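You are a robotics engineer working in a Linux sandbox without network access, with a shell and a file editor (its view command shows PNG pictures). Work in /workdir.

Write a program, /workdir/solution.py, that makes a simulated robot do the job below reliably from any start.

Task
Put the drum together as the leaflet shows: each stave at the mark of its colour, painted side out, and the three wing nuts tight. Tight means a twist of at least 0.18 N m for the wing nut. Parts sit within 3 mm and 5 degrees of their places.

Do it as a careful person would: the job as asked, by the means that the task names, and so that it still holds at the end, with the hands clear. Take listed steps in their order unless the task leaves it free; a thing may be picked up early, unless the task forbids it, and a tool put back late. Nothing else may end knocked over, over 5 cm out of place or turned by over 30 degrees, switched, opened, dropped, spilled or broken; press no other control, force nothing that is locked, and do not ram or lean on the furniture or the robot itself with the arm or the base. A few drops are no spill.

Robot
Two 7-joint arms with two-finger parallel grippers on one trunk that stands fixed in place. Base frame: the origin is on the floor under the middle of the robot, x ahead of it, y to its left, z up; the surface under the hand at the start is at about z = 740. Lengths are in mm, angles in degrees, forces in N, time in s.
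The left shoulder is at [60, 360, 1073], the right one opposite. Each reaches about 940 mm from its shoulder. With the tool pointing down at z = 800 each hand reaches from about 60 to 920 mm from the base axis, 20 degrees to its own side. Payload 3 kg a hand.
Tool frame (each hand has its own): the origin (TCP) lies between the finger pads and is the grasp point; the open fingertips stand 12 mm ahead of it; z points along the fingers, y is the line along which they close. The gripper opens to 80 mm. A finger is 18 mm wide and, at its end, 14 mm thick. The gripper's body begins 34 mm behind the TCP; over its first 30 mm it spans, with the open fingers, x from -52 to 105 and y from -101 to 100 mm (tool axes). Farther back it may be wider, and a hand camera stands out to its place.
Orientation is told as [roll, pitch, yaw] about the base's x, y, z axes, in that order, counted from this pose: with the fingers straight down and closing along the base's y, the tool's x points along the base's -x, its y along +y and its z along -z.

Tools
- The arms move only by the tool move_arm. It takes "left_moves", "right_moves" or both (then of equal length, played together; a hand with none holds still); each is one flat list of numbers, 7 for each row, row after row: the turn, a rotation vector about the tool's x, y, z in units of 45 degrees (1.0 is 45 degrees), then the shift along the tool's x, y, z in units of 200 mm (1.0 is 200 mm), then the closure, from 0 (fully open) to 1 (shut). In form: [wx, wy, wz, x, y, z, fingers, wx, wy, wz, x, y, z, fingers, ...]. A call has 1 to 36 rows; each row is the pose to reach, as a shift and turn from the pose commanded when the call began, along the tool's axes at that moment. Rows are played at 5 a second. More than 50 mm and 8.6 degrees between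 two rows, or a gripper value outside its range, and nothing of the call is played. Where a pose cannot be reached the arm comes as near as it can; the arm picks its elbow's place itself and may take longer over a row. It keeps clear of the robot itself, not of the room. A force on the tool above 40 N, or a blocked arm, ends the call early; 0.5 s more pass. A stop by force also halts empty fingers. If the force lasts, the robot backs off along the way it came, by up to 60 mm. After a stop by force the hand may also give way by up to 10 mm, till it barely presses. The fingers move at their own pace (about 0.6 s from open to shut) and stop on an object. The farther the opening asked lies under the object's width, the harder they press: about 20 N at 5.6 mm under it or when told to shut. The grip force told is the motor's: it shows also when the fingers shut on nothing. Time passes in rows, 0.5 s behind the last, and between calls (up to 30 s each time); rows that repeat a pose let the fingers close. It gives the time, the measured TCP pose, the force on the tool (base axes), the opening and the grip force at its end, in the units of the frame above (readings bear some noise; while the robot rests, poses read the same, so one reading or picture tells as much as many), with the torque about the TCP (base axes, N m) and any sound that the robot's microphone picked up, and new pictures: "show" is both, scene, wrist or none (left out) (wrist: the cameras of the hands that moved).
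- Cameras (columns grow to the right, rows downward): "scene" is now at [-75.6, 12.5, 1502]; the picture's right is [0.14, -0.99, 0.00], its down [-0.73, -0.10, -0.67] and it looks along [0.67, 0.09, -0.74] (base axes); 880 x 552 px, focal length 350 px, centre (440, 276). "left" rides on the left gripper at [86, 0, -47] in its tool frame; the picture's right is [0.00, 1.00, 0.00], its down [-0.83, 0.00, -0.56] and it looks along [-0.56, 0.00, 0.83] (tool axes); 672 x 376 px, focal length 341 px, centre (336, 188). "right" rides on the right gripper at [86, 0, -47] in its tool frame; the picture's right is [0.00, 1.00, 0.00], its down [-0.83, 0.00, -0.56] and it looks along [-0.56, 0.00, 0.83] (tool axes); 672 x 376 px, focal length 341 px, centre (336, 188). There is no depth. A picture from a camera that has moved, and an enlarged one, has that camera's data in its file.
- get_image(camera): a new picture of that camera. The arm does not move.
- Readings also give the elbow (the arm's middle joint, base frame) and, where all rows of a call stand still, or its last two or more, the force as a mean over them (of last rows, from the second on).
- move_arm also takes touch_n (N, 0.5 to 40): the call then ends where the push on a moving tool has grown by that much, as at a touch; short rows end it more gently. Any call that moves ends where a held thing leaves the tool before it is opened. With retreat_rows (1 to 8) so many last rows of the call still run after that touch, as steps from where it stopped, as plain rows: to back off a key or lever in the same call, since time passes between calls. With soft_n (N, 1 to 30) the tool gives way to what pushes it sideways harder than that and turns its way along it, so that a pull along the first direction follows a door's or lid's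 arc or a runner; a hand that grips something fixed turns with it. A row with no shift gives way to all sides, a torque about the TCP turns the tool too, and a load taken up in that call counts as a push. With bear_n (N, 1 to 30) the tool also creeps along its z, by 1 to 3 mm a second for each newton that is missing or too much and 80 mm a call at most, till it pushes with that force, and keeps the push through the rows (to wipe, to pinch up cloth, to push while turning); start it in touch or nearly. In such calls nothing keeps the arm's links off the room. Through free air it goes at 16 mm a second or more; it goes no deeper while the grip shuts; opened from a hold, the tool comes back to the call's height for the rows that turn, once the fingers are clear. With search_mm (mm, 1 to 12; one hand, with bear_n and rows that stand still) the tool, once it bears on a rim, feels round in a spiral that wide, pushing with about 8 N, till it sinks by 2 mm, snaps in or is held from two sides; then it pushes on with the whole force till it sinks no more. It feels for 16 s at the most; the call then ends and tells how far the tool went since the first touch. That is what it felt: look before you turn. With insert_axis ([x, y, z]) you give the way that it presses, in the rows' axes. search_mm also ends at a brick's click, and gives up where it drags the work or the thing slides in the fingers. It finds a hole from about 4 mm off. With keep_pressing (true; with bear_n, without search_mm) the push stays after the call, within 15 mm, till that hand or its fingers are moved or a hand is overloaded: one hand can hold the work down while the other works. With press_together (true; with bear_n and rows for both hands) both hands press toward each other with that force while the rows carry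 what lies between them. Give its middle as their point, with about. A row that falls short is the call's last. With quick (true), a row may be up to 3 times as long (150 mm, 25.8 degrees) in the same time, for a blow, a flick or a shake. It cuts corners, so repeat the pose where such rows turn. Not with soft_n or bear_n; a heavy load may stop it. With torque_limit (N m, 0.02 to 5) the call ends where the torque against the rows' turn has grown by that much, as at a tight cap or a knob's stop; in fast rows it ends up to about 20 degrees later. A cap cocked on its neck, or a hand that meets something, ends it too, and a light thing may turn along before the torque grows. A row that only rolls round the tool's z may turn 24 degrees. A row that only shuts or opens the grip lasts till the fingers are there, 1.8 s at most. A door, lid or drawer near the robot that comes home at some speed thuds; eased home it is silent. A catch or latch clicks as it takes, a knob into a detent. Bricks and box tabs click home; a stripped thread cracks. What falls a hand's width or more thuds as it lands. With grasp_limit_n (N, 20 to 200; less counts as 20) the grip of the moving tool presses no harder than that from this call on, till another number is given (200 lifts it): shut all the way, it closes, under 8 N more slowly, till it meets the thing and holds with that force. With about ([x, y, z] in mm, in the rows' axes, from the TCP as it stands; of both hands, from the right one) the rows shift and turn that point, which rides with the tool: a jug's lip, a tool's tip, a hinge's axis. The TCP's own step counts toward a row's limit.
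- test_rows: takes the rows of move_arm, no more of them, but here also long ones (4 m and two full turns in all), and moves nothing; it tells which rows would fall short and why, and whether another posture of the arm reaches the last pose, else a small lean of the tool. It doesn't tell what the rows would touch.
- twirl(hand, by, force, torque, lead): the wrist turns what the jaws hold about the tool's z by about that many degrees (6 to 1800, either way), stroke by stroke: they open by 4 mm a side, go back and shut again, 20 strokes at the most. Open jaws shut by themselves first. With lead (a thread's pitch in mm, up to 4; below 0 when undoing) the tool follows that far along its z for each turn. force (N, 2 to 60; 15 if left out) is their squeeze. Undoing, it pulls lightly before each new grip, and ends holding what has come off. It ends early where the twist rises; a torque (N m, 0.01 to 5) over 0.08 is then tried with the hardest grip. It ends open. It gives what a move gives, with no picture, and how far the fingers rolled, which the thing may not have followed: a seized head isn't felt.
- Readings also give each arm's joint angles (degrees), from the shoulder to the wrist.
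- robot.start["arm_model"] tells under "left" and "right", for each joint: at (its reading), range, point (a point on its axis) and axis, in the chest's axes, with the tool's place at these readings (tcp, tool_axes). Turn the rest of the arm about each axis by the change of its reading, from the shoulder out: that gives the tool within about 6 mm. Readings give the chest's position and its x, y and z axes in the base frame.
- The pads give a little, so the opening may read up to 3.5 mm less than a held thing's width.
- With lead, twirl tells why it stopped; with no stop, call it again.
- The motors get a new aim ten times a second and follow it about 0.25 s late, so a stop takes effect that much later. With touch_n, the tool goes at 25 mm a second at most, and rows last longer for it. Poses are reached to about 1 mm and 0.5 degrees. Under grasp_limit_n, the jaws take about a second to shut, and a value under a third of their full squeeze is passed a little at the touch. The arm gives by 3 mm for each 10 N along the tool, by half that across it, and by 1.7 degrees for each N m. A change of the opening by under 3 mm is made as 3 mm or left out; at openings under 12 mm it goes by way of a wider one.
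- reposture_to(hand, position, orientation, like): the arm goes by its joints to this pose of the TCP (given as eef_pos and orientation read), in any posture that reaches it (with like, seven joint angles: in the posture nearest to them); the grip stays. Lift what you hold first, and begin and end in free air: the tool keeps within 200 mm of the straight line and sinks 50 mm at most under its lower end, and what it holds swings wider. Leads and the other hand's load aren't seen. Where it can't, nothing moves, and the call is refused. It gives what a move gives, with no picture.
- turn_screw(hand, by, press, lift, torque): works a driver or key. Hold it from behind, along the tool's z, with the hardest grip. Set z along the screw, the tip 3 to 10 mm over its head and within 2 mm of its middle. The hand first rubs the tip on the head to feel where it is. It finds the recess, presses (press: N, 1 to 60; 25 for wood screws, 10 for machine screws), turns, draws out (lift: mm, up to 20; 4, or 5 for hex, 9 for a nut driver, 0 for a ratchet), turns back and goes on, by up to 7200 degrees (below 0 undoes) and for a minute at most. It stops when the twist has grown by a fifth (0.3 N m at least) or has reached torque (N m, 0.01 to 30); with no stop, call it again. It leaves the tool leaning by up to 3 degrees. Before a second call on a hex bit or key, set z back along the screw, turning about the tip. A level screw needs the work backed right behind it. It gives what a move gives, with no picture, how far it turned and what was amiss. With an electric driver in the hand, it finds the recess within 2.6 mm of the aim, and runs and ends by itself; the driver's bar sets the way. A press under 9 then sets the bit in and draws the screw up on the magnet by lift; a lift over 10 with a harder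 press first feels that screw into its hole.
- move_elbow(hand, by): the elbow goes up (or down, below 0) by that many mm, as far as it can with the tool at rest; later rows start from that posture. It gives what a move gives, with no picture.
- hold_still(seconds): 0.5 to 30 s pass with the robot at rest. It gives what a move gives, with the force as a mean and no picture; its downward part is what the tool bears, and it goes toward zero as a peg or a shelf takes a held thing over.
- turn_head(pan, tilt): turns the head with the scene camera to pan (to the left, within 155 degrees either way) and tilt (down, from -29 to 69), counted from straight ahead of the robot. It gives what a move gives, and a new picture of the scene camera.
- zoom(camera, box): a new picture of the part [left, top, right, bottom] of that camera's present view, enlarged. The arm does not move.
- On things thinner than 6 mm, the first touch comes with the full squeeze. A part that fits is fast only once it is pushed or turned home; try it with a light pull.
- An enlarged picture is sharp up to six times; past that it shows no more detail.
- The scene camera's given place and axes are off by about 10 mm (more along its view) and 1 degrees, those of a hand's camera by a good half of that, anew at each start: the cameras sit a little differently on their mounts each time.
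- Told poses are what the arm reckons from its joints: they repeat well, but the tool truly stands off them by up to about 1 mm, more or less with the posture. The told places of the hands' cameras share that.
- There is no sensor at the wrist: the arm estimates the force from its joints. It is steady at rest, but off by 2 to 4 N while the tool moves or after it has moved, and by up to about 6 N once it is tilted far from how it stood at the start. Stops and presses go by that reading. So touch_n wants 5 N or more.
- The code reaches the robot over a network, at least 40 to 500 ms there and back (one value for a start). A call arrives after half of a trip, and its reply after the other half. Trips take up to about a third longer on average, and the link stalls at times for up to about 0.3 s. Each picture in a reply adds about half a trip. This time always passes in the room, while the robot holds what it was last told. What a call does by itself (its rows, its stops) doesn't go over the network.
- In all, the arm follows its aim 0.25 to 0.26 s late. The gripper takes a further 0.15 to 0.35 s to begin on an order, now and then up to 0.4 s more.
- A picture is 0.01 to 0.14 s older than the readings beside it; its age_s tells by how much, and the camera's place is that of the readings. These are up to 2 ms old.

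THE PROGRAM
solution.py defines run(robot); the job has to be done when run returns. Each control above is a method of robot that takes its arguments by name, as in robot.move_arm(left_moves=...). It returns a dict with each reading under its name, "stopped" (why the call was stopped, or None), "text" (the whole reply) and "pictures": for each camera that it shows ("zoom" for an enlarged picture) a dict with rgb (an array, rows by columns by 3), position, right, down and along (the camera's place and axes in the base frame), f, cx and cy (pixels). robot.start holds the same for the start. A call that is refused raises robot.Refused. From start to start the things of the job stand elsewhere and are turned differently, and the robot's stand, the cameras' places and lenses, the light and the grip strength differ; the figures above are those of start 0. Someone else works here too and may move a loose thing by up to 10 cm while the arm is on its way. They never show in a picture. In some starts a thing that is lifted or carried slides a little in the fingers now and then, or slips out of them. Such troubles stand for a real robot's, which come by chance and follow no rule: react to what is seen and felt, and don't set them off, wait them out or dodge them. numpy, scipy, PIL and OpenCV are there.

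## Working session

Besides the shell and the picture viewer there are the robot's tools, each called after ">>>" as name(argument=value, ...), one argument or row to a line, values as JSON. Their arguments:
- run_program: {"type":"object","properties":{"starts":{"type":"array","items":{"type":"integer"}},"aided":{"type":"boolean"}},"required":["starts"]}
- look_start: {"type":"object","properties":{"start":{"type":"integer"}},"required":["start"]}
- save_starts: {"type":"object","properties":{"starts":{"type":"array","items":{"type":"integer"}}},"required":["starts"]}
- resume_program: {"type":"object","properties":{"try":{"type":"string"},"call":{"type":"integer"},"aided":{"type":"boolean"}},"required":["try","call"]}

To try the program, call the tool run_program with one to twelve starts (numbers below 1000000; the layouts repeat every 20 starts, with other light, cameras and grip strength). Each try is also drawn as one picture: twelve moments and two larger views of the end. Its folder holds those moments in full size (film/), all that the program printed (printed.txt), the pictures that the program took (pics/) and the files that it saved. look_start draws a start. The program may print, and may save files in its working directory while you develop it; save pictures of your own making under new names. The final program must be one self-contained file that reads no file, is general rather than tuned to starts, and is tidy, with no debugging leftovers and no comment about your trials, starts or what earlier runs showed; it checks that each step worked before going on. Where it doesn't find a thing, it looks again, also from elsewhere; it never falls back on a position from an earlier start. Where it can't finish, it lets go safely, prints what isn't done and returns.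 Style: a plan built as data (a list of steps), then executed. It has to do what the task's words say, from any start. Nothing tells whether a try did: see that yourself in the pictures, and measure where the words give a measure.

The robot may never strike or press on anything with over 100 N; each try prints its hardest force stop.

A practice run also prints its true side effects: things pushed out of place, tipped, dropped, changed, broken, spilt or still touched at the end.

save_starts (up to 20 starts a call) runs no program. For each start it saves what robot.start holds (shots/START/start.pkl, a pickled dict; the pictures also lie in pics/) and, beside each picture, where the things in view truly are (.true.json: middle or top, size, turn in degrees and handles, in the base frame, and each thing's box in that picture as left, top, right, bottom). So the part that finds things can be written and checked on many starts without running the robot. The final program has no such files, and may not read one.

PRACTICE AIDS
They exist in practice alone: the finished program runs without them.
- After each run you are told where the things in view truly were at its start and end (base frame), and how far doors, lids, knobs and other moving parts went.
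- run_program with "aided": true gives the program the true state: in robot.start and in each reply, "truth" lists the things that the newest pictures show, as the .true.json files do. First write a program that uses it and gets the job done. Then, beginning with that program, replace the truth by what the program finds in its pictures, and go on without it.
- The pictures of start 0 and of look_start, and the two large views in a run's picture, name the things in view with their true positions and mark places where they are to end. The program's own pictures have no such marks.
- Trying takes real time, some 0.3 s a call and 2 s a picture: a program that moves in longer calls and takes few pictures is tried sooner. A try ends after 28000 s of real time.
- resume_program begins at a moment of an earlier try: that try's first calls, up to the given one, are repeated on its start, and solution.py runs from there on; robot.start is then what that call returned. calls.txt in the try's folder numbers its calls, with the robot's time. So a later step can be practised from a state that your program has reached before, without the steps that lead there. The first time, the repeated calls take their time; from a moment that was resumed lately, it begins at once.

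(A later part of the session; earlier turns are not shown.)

```bash
cd /workdir && cp -r src src_063 && wc -l src/*.py && ls runs | tail -12 && cat src/g_moves.py
```

```text
   125 src/a_geom.py
   162 src/b_shapes.py
   353 src/c_vision.py
   313 src/d_arm.py
   300 src/e_find.py
   394 src/f_bench.py
   522 src/g_moves.py
   506 src/h_work.py
  2675 total
058_start152
058_start153
059_start148
060_start148
061_start148
062_start148
063_start154
063_start155
063_start156
063_start157
063_start158
063_start159
# ---------------------------------------------------------------- grasps and routes

WING_HEIGHT, WING_SPAN, WINGS_OPEN = 19.0, 39.3, 54.0


class Grasp:
    """The tool's pose in a part's frame, the opening to come with, and the width that the fingers then meet.

    In a flush one the fingertips go down till they touch what the part lies on. A rough one
    does not square the part, and serves only to fetch it to a better place.
    """

    def __init__(self, tool, opening, width, cost=0.0, flush=False, rough=False):
        self.tool, self.opening, self.width, self.cost = tool, opening, width, cost + rough
        self.flush, self.rough = flush, rough

    def unlikeness(self, grasp):
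        return abs((self.tool - grasp.tool)[:3] * [30, 30, 30, 1]).sum() + 5 * abs(self.opening - grasp.opening)


def wall_grasps(shape, bearings, opening, upper, lower):
    """Grasps of a round part's wall from either face: square ones, and rough ones that lean along the wall.

    For each face are given the wall's radius and width, and the height that the fingertips reach in the two cases.
    """
    out = []
    for face, (radius, width, *tips) in (np.eye(4), upper), (spin(X, 180), lower):
        for bearing, side, lean in grid(bearings, [-90, 90], span(38, 19)):
            axes = downward(bearing + side) @ turn(lean * Y)
            height = face[2, 2] * tips[int(lean != 0)] - 12 * axes[2, 2] + 9 * abs(axes[2, 0])
            out.append(Grasp(face @ pose(polar(radius, bearing, height), axes), opening, width, abs(lean) / 90, rough=lean != 0))
    return [g for g in out if hand_gaps(g.tool, g.opening, shape.cloud)[4:].min() > 4]


def closing(ways, leans, tilts=(0,)):
    """Tool axes that come from above and close along those directions, with leans about that line and tilts of it."""
    square = [turn(swing(way * [1, 1, 0], way)) @ downward(heading(way) + side) for way in np.reshape(ways, (-1, 3)) for side in (-90, 90)]
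    return [axes @ turn(lean * Y) @ turn(tilt * X) for axes in square for lean in leans for tilt in tilts]


def low_grasps(part, point, attitudes, floor, opening, width, cost=0.0, flush=False, rough=False, least=1.5):
    """Grasps with the fingers as far past the point as the floor lets them go, but the TCP short of it by least."""
    out = []
    for axes in (axes for axes in attitudes if axes[2, 2] < -0.45):
        tool = pose(apply(part.pose, point), axes) @ shift(x=np.sign(round(axes[2, 0], 3)) * max(3.3, 6.4 * abs(axes[2, 0])))
        lowest = tool[2, 3] + 12 * axes[2, 2] - 9 * abs(axes[2, 0]) - (opening / 2 + 14) * abs(axes[2, 1])
        depth = max((floor + (1 if flush else 2) - lowest) / -axes[2, 2], least)
        if depth < 9.5 + flush:
            out.append(Grasp(inv(part.pose) @ backed(tool, depth), opening, width, cost + angle(axes[:, 2], -Z) / 150,
                             flush and depth > least, rough))
    return out


TOP_GRASPS = [Grasp(pose(-4 * Z, downward(yaw) @ turn(lean * Y)), 26, 10.5, abs(lean) / 90)
              for yaw in (0, 180) for lean in (0, -12, 12, -26, 26, -40, 40)]


def stave_grasps(stave, floor):
    """By the faces at its top end; else across its width, squarely or aslant; else by the faces elsewhere."""
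    across, face = stave.pose[:3, 0], stave.pose[:3, 1]
    across, leans, out = across * [1, 1, abs(across[2]) > 0.14], (0, -20, 20, -38, 38), []
    aslant = turn(np.outer([-32, -17, 17, 32], Z)) @ across
    for down in 90, 70, 110, 48, 26:
        point, cost = [0, 2.5, -down], abs(down - 80) / 100
        out += low_grasps(stave, point, closing(across, leans), floor - 1, 62, 46, cost, True)
        out += low_grasps(stave, point, closing(across, leans), floor, 56, 46, cost + 1, least=8)
        out += low_grasps(stave, point, closing(across, leans, (-7, 7)), floor - 1, 58, 46, cost, True, True)
        out += low_grasps(stave, point, closing(aslant, leans[:3]), floor - 1, 80, 53, cost, True, True)
        for x in -17, 17:
            out += low_grasps(stave, [x, 0, -down], closing(face, leans), floor, 26, 10.5, cost, rough=True)
    for y, down in itertools.product((1.4, -3, 6), (6, 114)):
        out += low_grasps(stave, [0, y, -down], closing(across, leans), floor, 58, 46, rough=True)
    out += low_grasps(stave, [0, 0, -128], closing(face, leans), floor, 24, 7, rough=True, least=4)
    return TOP_GRASPS + [g for g in out if hand_gaps(g.tool, g.opening, STAVE.cloud)[4:].min() > 4]


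def lying_axis(part, axes):
    """Where the axis of a part with about those axes points once it lies firmly. A nut does so on the tips of both wings."""
    return polar(1, heading(axes[:, 2]), -0.55 * (part.kind == "nut"))


def askew(part):
    """Whether it is a nut that lies with one wing raised. Pinched by their tips, it would spring out of the fingers."""
    return part.kind == "nut" and abs(part.pose[2, 2]) < 0.7 and abs(part.pose[2, 1]) > 0.15


def nut_grasps(nut, floor):
    """By the tips of its wings if these are level; roughly also by its barrel, or aslant."""
    leans = (0, -9, 9, -20, 20, -29, 29, -43, 43)
    if abs(nut.pose[2, 2]) > 0.7:
        wings = heading(nut.pose[:, 1])
        return low_grasps(nut, 17.5 * Z, closing(polar(1, wings), leans), floor, WINGS_OPEN, WING_SPAN) \
            + low_grasps(nut, 17.5 * Z, closing(polar(1, wings), leans, (-12, 12)), floor, WINGS_OPEN, WING_SPAN, rough=True) \
            + low_grasps(nut, 8 * Z, closing(polar(1, wings + np.array([60, 90, 120])), leans), floor, 44, 18, rough=True)
    wings, tips = heading(nut.pose[:, 2]) + 90, (15.5 if nut.pose[2, 2] < -0.25 else 17.5) * Z
    out = low_grasps(nut, 7.5 * Z, closing(polar(1, wings + 90), leans), floor, 44, 15, 0.3, True, True)
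    if not askew(nut):
        out += low_grasps(nut, tips, closing(polar(1, wings), leans), floor, WINGS_OPEN, WING_SPAN, 0, True)
    for side in -1, 1:
        aslant = nut.pose[:3, :3] @ [0, 0.77 * side, -0.63] * [1, 1, 0]
        out += low_grasps(nut, [0, -3.4 * side, 13], closing(aslant, leans), floor, 50, 35, 0, True, True)
    return out


def buffer_grasps(buffer, floor):
    """Across its axis; roughly also with the hand tilted, or by its ends."""
    leans, point = (0, -12, 12, -26, 26, -45, 45), 6 * Z + 3 * buffer.pose[2, :3]
    if abs(buffer.pose[2, 2]) > 0.95:
        return low_grasps(buffer, 6 * Z, closing(polar(1, np.arange(0, 180, 30)), leans), floor, 34, 19) \
            + low_grasps(buffer, point, closing(polar(1, np.arange(0, 180, 10)), span(36, 9), (0, -9, 9)), floor, 28, 19, 0, True, True)
    ends = heading(buffer.pose[:, 2])
    return low_grasps(buffer, 6 * Z, closing(polar(1, ends + 90), leans), floor, 36, 19) \
        + low_grasps(buffer, point, closing(polar(1, ends + span(40, 20)), leans, (0, -12, 12)), floor, 36, 14, rough=True)


def presses_on(part):
    """The shut fingertips on the part's top, over its middle or farther along a stave. They count as grasps of no width."""
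    points, out = apply(part.pose, part.shape.cloud), []
    for along in span(52 if part.kind == "stave" else 0, 26):
        spot = middle_of(part) + along * part.pose[:3, 2]
        spot[2] = points[np.linalg.norm((points - spot)[:, :2], axis=1) < 14, 2].max()
        out += [Grasp(inv(part.pose) @ pose(spot, axes) @ shift(9 * np.sign(round(axes[2, 0], 3)), 0, -12), 0, 0, abs(along) / 100)
                for axes in closing(polar(1, np.arange(0, 180, 15)), span(51, 17))]
    return out


def presses_on_wings(nut, floor):
    """The fingertips on the wings of a lying nut, with room for its barrel between them, as low as the wings go."""
    spot = apply(nut.pose, 27.5 * Z) * [1, 1, 0] + (floor + 4) * Z
    return [Grasp(inv(nut.pose) @ raised(pose(spot, axes), 9 * abs(axes[2, 0])) @ shift(z=-12), 22, 0)
            for axes in closing(polar(1, heading(nut.pose[:, 2]) + 90), span(42, 14))]


WALL_GRASPS = {
    "ring": wall_grasps(RING, span(180, 15)[1:], 40, (67.3, 21, 9, 5), (67.3, 21, 18, 18)),
    "head": wall_grasps(HEAD, span(180, 15)[1:], 20, (73.4, 6.5, 12, 10), (83, 6, 6.6, 6.6)),
    "hoop": wall_grasps(HOOP, grid(span(30, 15), [60, 180, 300]).sum(1), 18, (82.4, 5, 7, 3), (82.4, 5, 10, 13)),
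}


class Planner:
    """Chooses hands, grasps and ways that keep clear of all that is known."""

    def __init__(self, rig, bench):
        self.rig, self.bench, self.tried = rig, bench, []

    def clears_table(self, tool, opening):
        low = hand_heights(tool, opening) - self.bench.floor
        return tool[2, 2] < (0.1 if low.min() > 200 else -0.45) and low[:4].min() > -0.1 and low[4:].min() > 4

    def strain(self, hand, tool, opening, part=None, hover=40):
        """How awkward it is to come to that pose and to leave it; infinite where it cannot be done."""
        arm, floor = self.rig.arms[hand], self.bench.floor
        twist, stretch = abs(arm.wrist(tool)), max(arm.stretch(tool), arm.stretch(raised(tool, min(hover, 40))))
        if twist > 152 or max(stretch, arm.stretch(raised(tool, hover))) > 706 or not self.clears_table(tool, opening):
            return np.inf
        if norm((at(backed(tool, 207)) - self.rig.arms[other(hand)].points[0])[:2]) < 310:
            return np.inf
        cloud, tree = self.bench.obstacles(part)
        gaps = hand_gaps(tool, opening, cloud)
        fingers, body = gaps[:4].min(), min(gaps[4:].min(), hand_heights(tool, opening)[4:].min() - floor)
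        if fingers < 0.7 or body < 4 or hand_gaps(backed(tool, 38), opening, cloud, 3).min() < 2:
            return np.inf
        if overhung(tool, cloud, 3) or overhung(backed(tool, 38), cloud, 3):
            return np.inf
        joints = arm.posture(tool)
        room = -1 if joints is None else arm.gap(joints, tree, floor)
        if room < 8:
            return np.inf
        return (np.exp(-fingers / 5) + 2 * np.exp(-body / 10) + 2 * np.exp(-room / 20) + (twist / 150) ** 4
                + (max(stretch - 640, 0) / 66) ** 2 + angle(tool[:3, 2], -Z) / 120 + 0.8 * arm.overbent(joints))

    def grasps(self, part):
        if part.kind in WALLED:
            return WALL_GRASPS[part.kind]
        return {"stave": stave_grasps, "nut": nut_grasps, "buffer": buffer_grasps}[part.kind](part, self.bench.level_under(part))

    def repeats(self, tool):
        """How often a hand has gone for about that pose before, and the part is there still."""
        return sum(norm(at(tool) - at(t)) < 7 and abs(tool - t)[:3, :3].max() < 0.25 for t in self.tried)

    def rated(self, part, grasps):
        """Those of the grasps that can be made, as (cost, hand, grasp), the easiest first."""
        picks = [(grasp.cost + self.strain(hand, tool, grasp.opening, part) + self.repeats(tool), hand, grasp)
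                 for grasp in grasps for hand in HANDS for tool in [part.pose @ grasp.tool]]
        return sorted((p for p in picks if p[0] < np.inf), key=lambda p: p[0])

    def picks(self, part):
        """The ways to take the part. Awkward grasps count only where the others are hard."""
        grasps = self.grasps(part)
        picks = self.rated(part, [g for g in grasps if g.cost < 1])
        if not picks or picks[0][0] >= 2:
            picks = sorted(picks + self.rated(part, [g for g in grasps if g.cost >= 1]), key=lambda p: p[0])
        return picks

    def room_along(self, hand, path, opening):
        """The least room that the hand, the arm and what is held have along the path."""
        arm, held, floor = self.rig.arms[hand], self.rig.held[hand], self.bench.floor
        (cloud, tree), joints, least = self.bench.obstacles(), self.rig.joints(hand), np.inf
        load = apply(held.pose, held.shape.cloud[::3]) if held else None
        for tool in path:
            joints = arm.solve(tool, joints, 20)
            if joints is None:
                return -np.inf
            least = min(least, *hand_gaps(tool, opening, cloud), *hand_heights(tool, opening) - floor, arm.gap(joints, tree, floor) + 8)
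            if held:
                points = apply(tool, load)
                least = min(least, tree.query(points, distance_upper_bound=60)[0].min(), points[:, 2].min() - floor)
        return least

    def way(self, hand, goal, width):
        """The stops of a way that goes up as far as is needed and across to over the goal, or None."""
        arm, start, ways = self.rig.arms[hand], self.rig.tool(hand), []
        for height in max(start[2, 3], goal[2, 3]) + np.arange(0, 360, 20):
            if ways and height > 1200:
                break
            first, last = (self.drawn_in(arm, raised(frame, height - frame[2, 3])) for frame in (start, goal))
            for stops in [first, last], [first, self.midway(arm, first, last), last]:
                across = [first] + [f for a, b in zip(stops, stops[1:]) for f in arm.between(a, b, 20, 8)]
                ways.append((self.room_along(hand, across, width), stops))
                if ways[-1][0] > -np.inf:
                    break
            if ways[-1][0] > 20:
                break
        room, stops = max(ways, key=lambda w: w[0])
        return stops if room > 6 else None

    def travel(self, hand, goal, opening=None):
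        """Goes up, across, and down to the pose, slowly where the hand passes close to something."""
        rig, width = self.rig, max(self.rig.opening(hand), opening or 0)
        stops = self.way(hand, goal, width)
        if not stops and (rig.joints(hand)[5] < 0 or rig.swivel(hand) > 40):
            rig.unwind(hand)
            stops = self.way(hand, goal, width)
        if not stops:
            raise Trouble(f"there is no way for the {hand} arm")
        leaving, coming = (overhung(frame, self.bench.obstacles()[0], 12) for frame in (rig.tool(hand), goal))
        if leaving:
            self.creep(hand, stops[0])
        rig.move(hand, *stops, *[goal][coming:], opening=opening, step=30 if rig.held[hand] else 40)
        if coming:
            self.creep(hand, goal)

    def way_out(self, part):
        """The shifts that free a part that has been taken: up, and for a round one away from what it leans on and up past that."""
        if part.kind not in WALLED:
            return [24 * Z]
        points, tree, ways = apply(self.rig.where(part), part.shape.cloud), self.bench.obstacles()[1], []
        shares, heights = np.linspace(0.25, 1, 4)[:, None], np.arange(8, 220, 8)[:, None] * Z
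        for first in 24 * Z + np.vstack([0 * Z, polar(14, span(180, 45)[1:]), polar(30, span(180, 30)[1:])]):
            aside, up = (np.minimum(tree.query(points + leg[:, None], distance_upper_bound=10)[0].min(1), 10)
                         for leg in (shares * first, first + heights))
            ways.append((aside.mean() + up.mean() - 0.01 * norm(first), [first, *(first + heights[up < 10][-1:] + 10 * Z)]))
        return max(ways, key=lambda w: w[0])[1]

    def leave_edge(self, hand):
        """Carries the held part away from the table's edge before it goes up high."""
        rig, part = self.rig, self.rig.held[hand]
        start, middle = raised(rig.tool(hand), 20), middle_of(part, rig.where(part))

        def safety(way):
            return min(self.bench.margin(middle + way), 200) - 0.3 * norm(way)

        ways = [way for far in (70, 120, 170) for way in polar(far, span(180, 30)[1:]) if safety(way) > safety(0 * Z) + 25]
        for way in sorted(ways, key=safety, reverse=True):
            goal, width = pose(way) @ start, rig.opening(hand)
            if self.strain(hand, goal, width) < np.inf and self.room_along(hand, rig.path(hand, [start, goal], 20), width) > 12:
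                rig.move(hand, start, goal, step=30)
                return

    def creep(self, hand, goal):
        start = self.rig.tool(hand)
        if self.rig.feel_way(hand, goal, 5, 10) > 4:
            self.rig.move(hand, start, step=10)
            raise Trouble(f"something is in the way of the {hand} hand")

    @staticmethod
    def drawn_in(arm, tool):
        """The pose, moved toward the shoulder if the arm would be stretched."""
        excess = max(arm.stretch(tool) - 700, 0)
        return pose(1.2 * excess * unit((arm.points[0] - at(tool)) * [1, 1, 0])) @ tool

    @staticmethod
    def midway(arm, first, last):
        """A pose half way at a comfortable distance from the shoulder, with the tool upright."""
        middle = level(arm.between(first, last, norm(at(last) - at(first)) / 2 + 1, 400)[0] @ spin(X, 180)) @ spin(X, 180)
        way = (at(middle) - arm.points[0]) * [1, 1, 0]
        return pose(unit(way) * (np.clip(norm(way), 480, 620) - norm(way))) @ middle

    def parking(self, hand):
        return pose([380, 600 * self.rig.arms[hand].side, 1100], downward(0))

    def parked(self, hand):
        return norm(at(self.parking(hand)) - at(self.rig.tool(hand))) < 20

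    def retire(self, hand):
        """Parks a hand that is above all things."""
        start = self.rig.tool(hand)
        self.rig.move(hand, raised(start, max(1100 - start[2, 3], 0)), self.parking(hand), step=45)

    def park(self, hand):
        if not self.parked(hand):
            self.travel(hand, self.parking(hand))
        if self.rig.swivel(hand) > 40:
            self.rig.unwind(hand)
            self.rig.move(hand, self.parking(hand))

    def call_up(self, hand):
        """Makes room for that hand, and sets its posture right if need be."""
        self.park(other(hand))
        if self.rig.swivel(hand) > 70:
            self.park(hand)


class Move:
    """One carry: a hand takes the part with a grasp and brings it to the goal, a pose of the part.

    It ends in the seat or on the table. With a second grasp, the other hand takes the part over on the way.
    """

    def __init__(self, cost, part, hand, grasp, goal, seats, second=None):
        self.cost, self.part, self.hand, self.grasp = cost, part, hand, grasp
        self.goal, self.seats, self.second = goal, seats, second


def cheapest(moves):
    return min((m for m in moves if m and m.cost < np.inf), key=lambda m: m.cost, default=None)


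class Router:
    """Finds how a part gets to its seat: straight, from hand to hand, or by way of the table."""

    def __init__(self, planner):
        self.planner, self.rig, self.bench = planner, planner.rig, planner.bench

    def first_move(self, step):
        """The next move for the step. What lies on the base is cleared first, and a stray stave is used first."""
        loose = [p for p in self.bench.parts if p.known and not p.placed]
        wanted = [p for p in loose if p.name == step.name]
        strays = sorted((p for p in wanted if not self.bench.in_rack(p)), key=self.bench.on_base, reverse=True)
        for part in loose:
            if part not in strays[:1] and self.bench.on_base(part) and (move := self.shifting(part)):
                return move
        for parts, stops in itertools.product((strays, [p for p in wanted if p not in strays]), range(3)):
            move = cheapest([self.route(step, part, stops) for part in parts])
            if move:
                return move
        for part in wanted:
            if move := self.shifting(part):
                return move
        raise Trouble(f"the {step.name} cannot be taken where it is" if wanted else f"the {step.name} is not to be found")

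    def shifting(self, part):
        """Any move that brings the part to more room, or None."""
        return next(itertools.chain(self.stagings(part, self.planner.picks(part)), self.draggings(part)), None)

    def route(self, step, part, stops):
        picks = self.planner.picks(part)
        if not stops:
            return self.straight(step, part, picks) or self.passed_on(step, part, picks)
        if askew(part):
            for cost, hand, press in self.planner.rated(part, presses_on_wings(part, self.bench.level_under(part)))[:1]:
                return Move(cost, part, hand, press, part.pose, False)
        before = part.pose
        for move in itertools.islice(self.stagings(part, picks), 18):
            part.pose = self.settled(part, move.goal)
            onward = self.route(step, part, stops - 1)
            part.pose = before
            if onward and (onward.cost < 4 or stops > 1):
                return move
        return None

    def seating(self, step, part, hand, grasp, known):
        """The (cost, goal) of the easiest way to set the part in with that grasp."""
        best = (np.inf, None)
        for turned in step.turns:
            goal = self.bench.base.pose @ step.seat @ spin(Z, turned)
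            if step.kind == "buffer" and grasp.tool[2, 2] > 0:
                goal = goal @ shift(z=12) @ spin(X, 180)
            tool = raised(goal @ grasp.tool, step.short + 1.5)
            if angle(tool[:3, 2], -Z) > step.lean or grasp.rough:
                continue
            key = hand, (np.round(tool[:3], 2) + 0.0).tobytes()
            if key not in known:
                known[key] = self.planner.strain(hand, tool, grasp.width + 8, part, step.above)
                if step.kind == "nut":
                    known[key] += abs(self.rig.arms[hand].wrist(tool) - 115) / 20
            best = min(best, (known[key], goal), key=lambda b: b[0])
        return best

    def straight(self, step, part, picks):
        best, known = None, {}
        for cost, hand, grasp in picks:
            if best and cost > best.cost - 0.2:
                break
            more, goal = self.seating(step, part, hand, grasp, known)
            best = cheapest([best, Move(cost + more, part, hand, grasp, goal, True)])
        return best

    def passed_on(self, step, part, picks):
        """For a stave that is taken well below its top, or a round part that lies upside down: the other hand takes it over."""
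        if part.kind == "stave":
            firsts, seconds = [p for p in picks if p[2].width > 40 and p[2].tool[2, 3] < -60], TOP_GRASPS
        else:
            firsts, seconds = [p for p in picks if p[2].tool[2, 2] > 0], WALL_GRASPS.get(part.kind, [])
        best, known, strain = None, {}, self.planner.strain
        for cost, hand, grasp in [p for p in firsts if seconds and not p[2].rough][:24]:
            if best and cost > best.cost - 1:
                break
            meeting, giver = self.meeting(hand, part, grasp.tool), apply(grasp.tool, HAND.cloud)
            fingers = apply(grasp.tool, grid(0, span(20, 20), span(10, 10)))
            cost += strain(hand, meeting @ grasp.tool, grasp.opening, part, 0)
            for second in (g for g in seconds if cost < np.inf and g.cost < 0.3 and g.tool[2, 2] < 0):
                room = hand_gaps(second.tool, second.opening, np.vstack([giver, fingers])).min()
                if room > 25:
                    more, goal = self.seating(step, part, other(hand), second, known)
                    more += strain(other(hand), meeting @ second.tool, second.opening, part, 0) + 15 / room
                    best = cheapest([best, Move(cost + second.cost + more - 1.2, part, hand, grasp, goal, True, second)])
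        return best

    def meeting(self, giver, part, tool):
        """The part's pose for the handing over, in which the two hands lean alike, each to its own side."""
        side = self.rig.arms[giver].side
        down, apart = -at(tool) * [1, 1, 0] if part.kind in WALLED else tool[:3, 2] - Z, tool[:3, 2] + Z
        axes = Rotation.align_vectors([-Z, -side * Y], unit([down, apart]))[0].as_matrix()
        return pose([540, 0, self.bench.floor + 380] if part.kind in WALLED else [470, -30 * side, self.bench.floor + 340], axes)

    def attitudes(self, part, grasp):
        """How the part may be turned when it is put down, as (cost, axes), the best first.

        A stave is laid flat, or so nearly that it sinks the rest of the way. A small part is set upright if it can be.
        """
        axes, line = part.pose[:3, :3], (part.pose @ grasp.tool)[:3, 1]
        if part.kind == "stave":
            axes = turn(swing(line, line * [1, 1, 0])) @ axes
            axes, way = turn(swing(axes[:, 2], axes[:, 2] * [1, 1, 0])) @ axes, unit(line * [1, 1, 0])
            return [(abs(slope) / 25, turn(way * (slope + over)) @ axes) for slope in (0, -20, 20, -38, 38) for over in (0, 180)]
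        if part.kind in WALLED:
            return [(0, turn(swing(axes[:, 2] * -grasp.tool[2, 2], Z)) @ axes)]
        ends = [axes[:, 2], -axes[:, 2]] if part.kind == "buffer" else [axes[:, 2]]
        if max(end[2] for end in ends) > 0.7:
            return [(0, turn(swing(axes[:, 2] * np.sign(axes[2, 2]), Z)) @ axes)]
        if grasp.rough:
            return [(0, axes)]
        out = [(8, turn(swing(axes[:, 2], lying_axis(part, axes))) @ axes)]
        for end, tilt in itertools.product(ends, (0, 12, 24, 34)):
            way = line * np.sign(np.cross(end, Z) @ line)
            out.append((tilt / 30, turn(way * (angle(end, Z) - tilt)) @ axes))
        return sorted(out, key=lambda o: o[0])

    def settled(self, part, goal):
        """How the part comes to rest when it is let go in that pose."""
        axes = goal[:3, :3]
        if self.bench.in_rack(Body(part.kind, part.shape, goal)):
            return goal
        upright = abs(axes[2, 2]) > 0.7 and part.kind != "stave"
        axes = turn(swing(axes[:, 2], Z * np.sign(axes[2, 2]) if upright else lying_axis(part, axes))) @ axes
        if part.kind == "stave":
            axes = turn(swing(axes[:, 1], Z if axes[2, 1] > -0.1 else -Z)) @ axes
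        return pose(middle_of(part, goal) * [1, 1, 0]) @ resting(part.shape, axes, self.bench.floor)

    def racking(self, part, hand, grasp):
        """The easiest move that stands a stave in a free slot of the rack, or None."""
        goals = [slot @ spin(Z, turned) for slot in self.bench.rack_slots() for turned in (0, 180)
                 if part.kind == "stave" and not self.bench.taken(part, slot)]
        return cheapest(Move(self.planner.strain(hand, raised(goal @ grasp.tool, 1), grasp.opening, part, 140),
                             part, hand, grasp, goal, False) for goal in goals)

    def leeways(self, part):
        """Shifts along the table that take the part to more room or nearer the robot and past nothing, the best first."""
        points, middle, tree = apply(part.pose, part.shape.cloud), middle_of(part), self.bench.obstacles(part)[1]

        def merit(way):
            rooms = [tree.query(points + share * way)[0].min() for share in np.linspace(0, 1, int(norm(way) / 8) + 2)]
            free = min(rooms) > min(rooms[0] - 1, 6) and self.bench.margin(middle + way) > min(self.bench.margin(middle) - 5, 50)
            return min(rooms[-1], 50) - 0.15 * norm((middle + way)[:2] - HANDY) - 0.05 * norm(way) if free else -np.inf

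        ways = np.concatenate([polar(far, heading(part.pose[:, 2]) + span(180, 360 / count)[1:])
                               for far, count in ((20, 8), (35, 12), (55, 12), (80, 18), (130, 24))])
        merits = np.array([merit(way) for way in ways])
        return ways[np.argsort(-merits)[:np.isfinite(merits).sum()]]

    def draggings(self, part):
        """Moves that draw a low part, with the shut fingers pressed on its top, to where it can be taken or else a bit that way."""
        planner, before, cloud = self.planner, part.pose, self.bench.obstacles(part)[0]
        if np.ptp(apply(before, part.shape.cloud)[:, 2]) > 70 or part.kind in WALLED:
            return

        def frees(way):
            part.pose = pose(way) @ before
            picks, part.pose = planner.picks(part), before
            return bool(picks) and picks[0][0] < 6

        presses = planner.rated(part, presses_on(part))[:30]
        ways = self.leeways(part)[:24 * bool(presses)]
        for way in itertools.chain(filter(frees, ways), 18 * unit(ways)):
            shifts = pose(np.linspace(1.2 * way, 0 * way, int(norm(way) / 6), endpoint=False))
            for cost, hand, grasp in presses:
                tools = shifts @ before @ grasp.tool
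                if planner.strain(hand, tools[0], 0, part) < np.inf and min(hand_gaps(t, 0, cloud).min() for t in tools) > 2.5:
                    yield Move(cost, part, hand, grasp, shifts[0] @ before, False)

    def stagings(self, part, picks):
        """Moves to free spots of the table, the easiest for each spot first."""
        room = {"stave": 72, "ring": 85, "head": 92, "hoop": 112}.get(part.kind, 40)
        ways = [Move(cost + more, part, hand, grasp, resting(part.shape, axes, self.bench.floor), False)
                for cost, hand, grasp in picks[:60] for more, axes in self.attitudes(part, grasp)]
        ways = [w for w in ways if self.planner.clears_table(raised(w.goal @ w.grasp.tool, 1), w.grasp.opening)]
        for spot in self.bench.free_spots(room, part):
            moves = []
            for way in sorted(ways, key=lambda w: w.cost)[:24]:
                if not any(m.cost < way.cost - 1 for m in moves):
                    for goal in spread_out(way.goal, spot[None], span(180, 45)[1:]):
                        strain = self.planner.strain(way.hand, raised(goal @ way.grasp.tool, 1), way.grasp.opening, part)
                        moves += [Move(way.cost + strain, part, way.hand, way.grasp, goal, False)] if strain < np.inf else []
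            kept = []
            for move in sorted(moves, key=lambda m: m.cost):
                if len(kept) < 6 and all(norm(turn_of(inv(k.goal) @ move.goal)) > 40 for k in kept):
                    kept.append(move)
                    yield move
```

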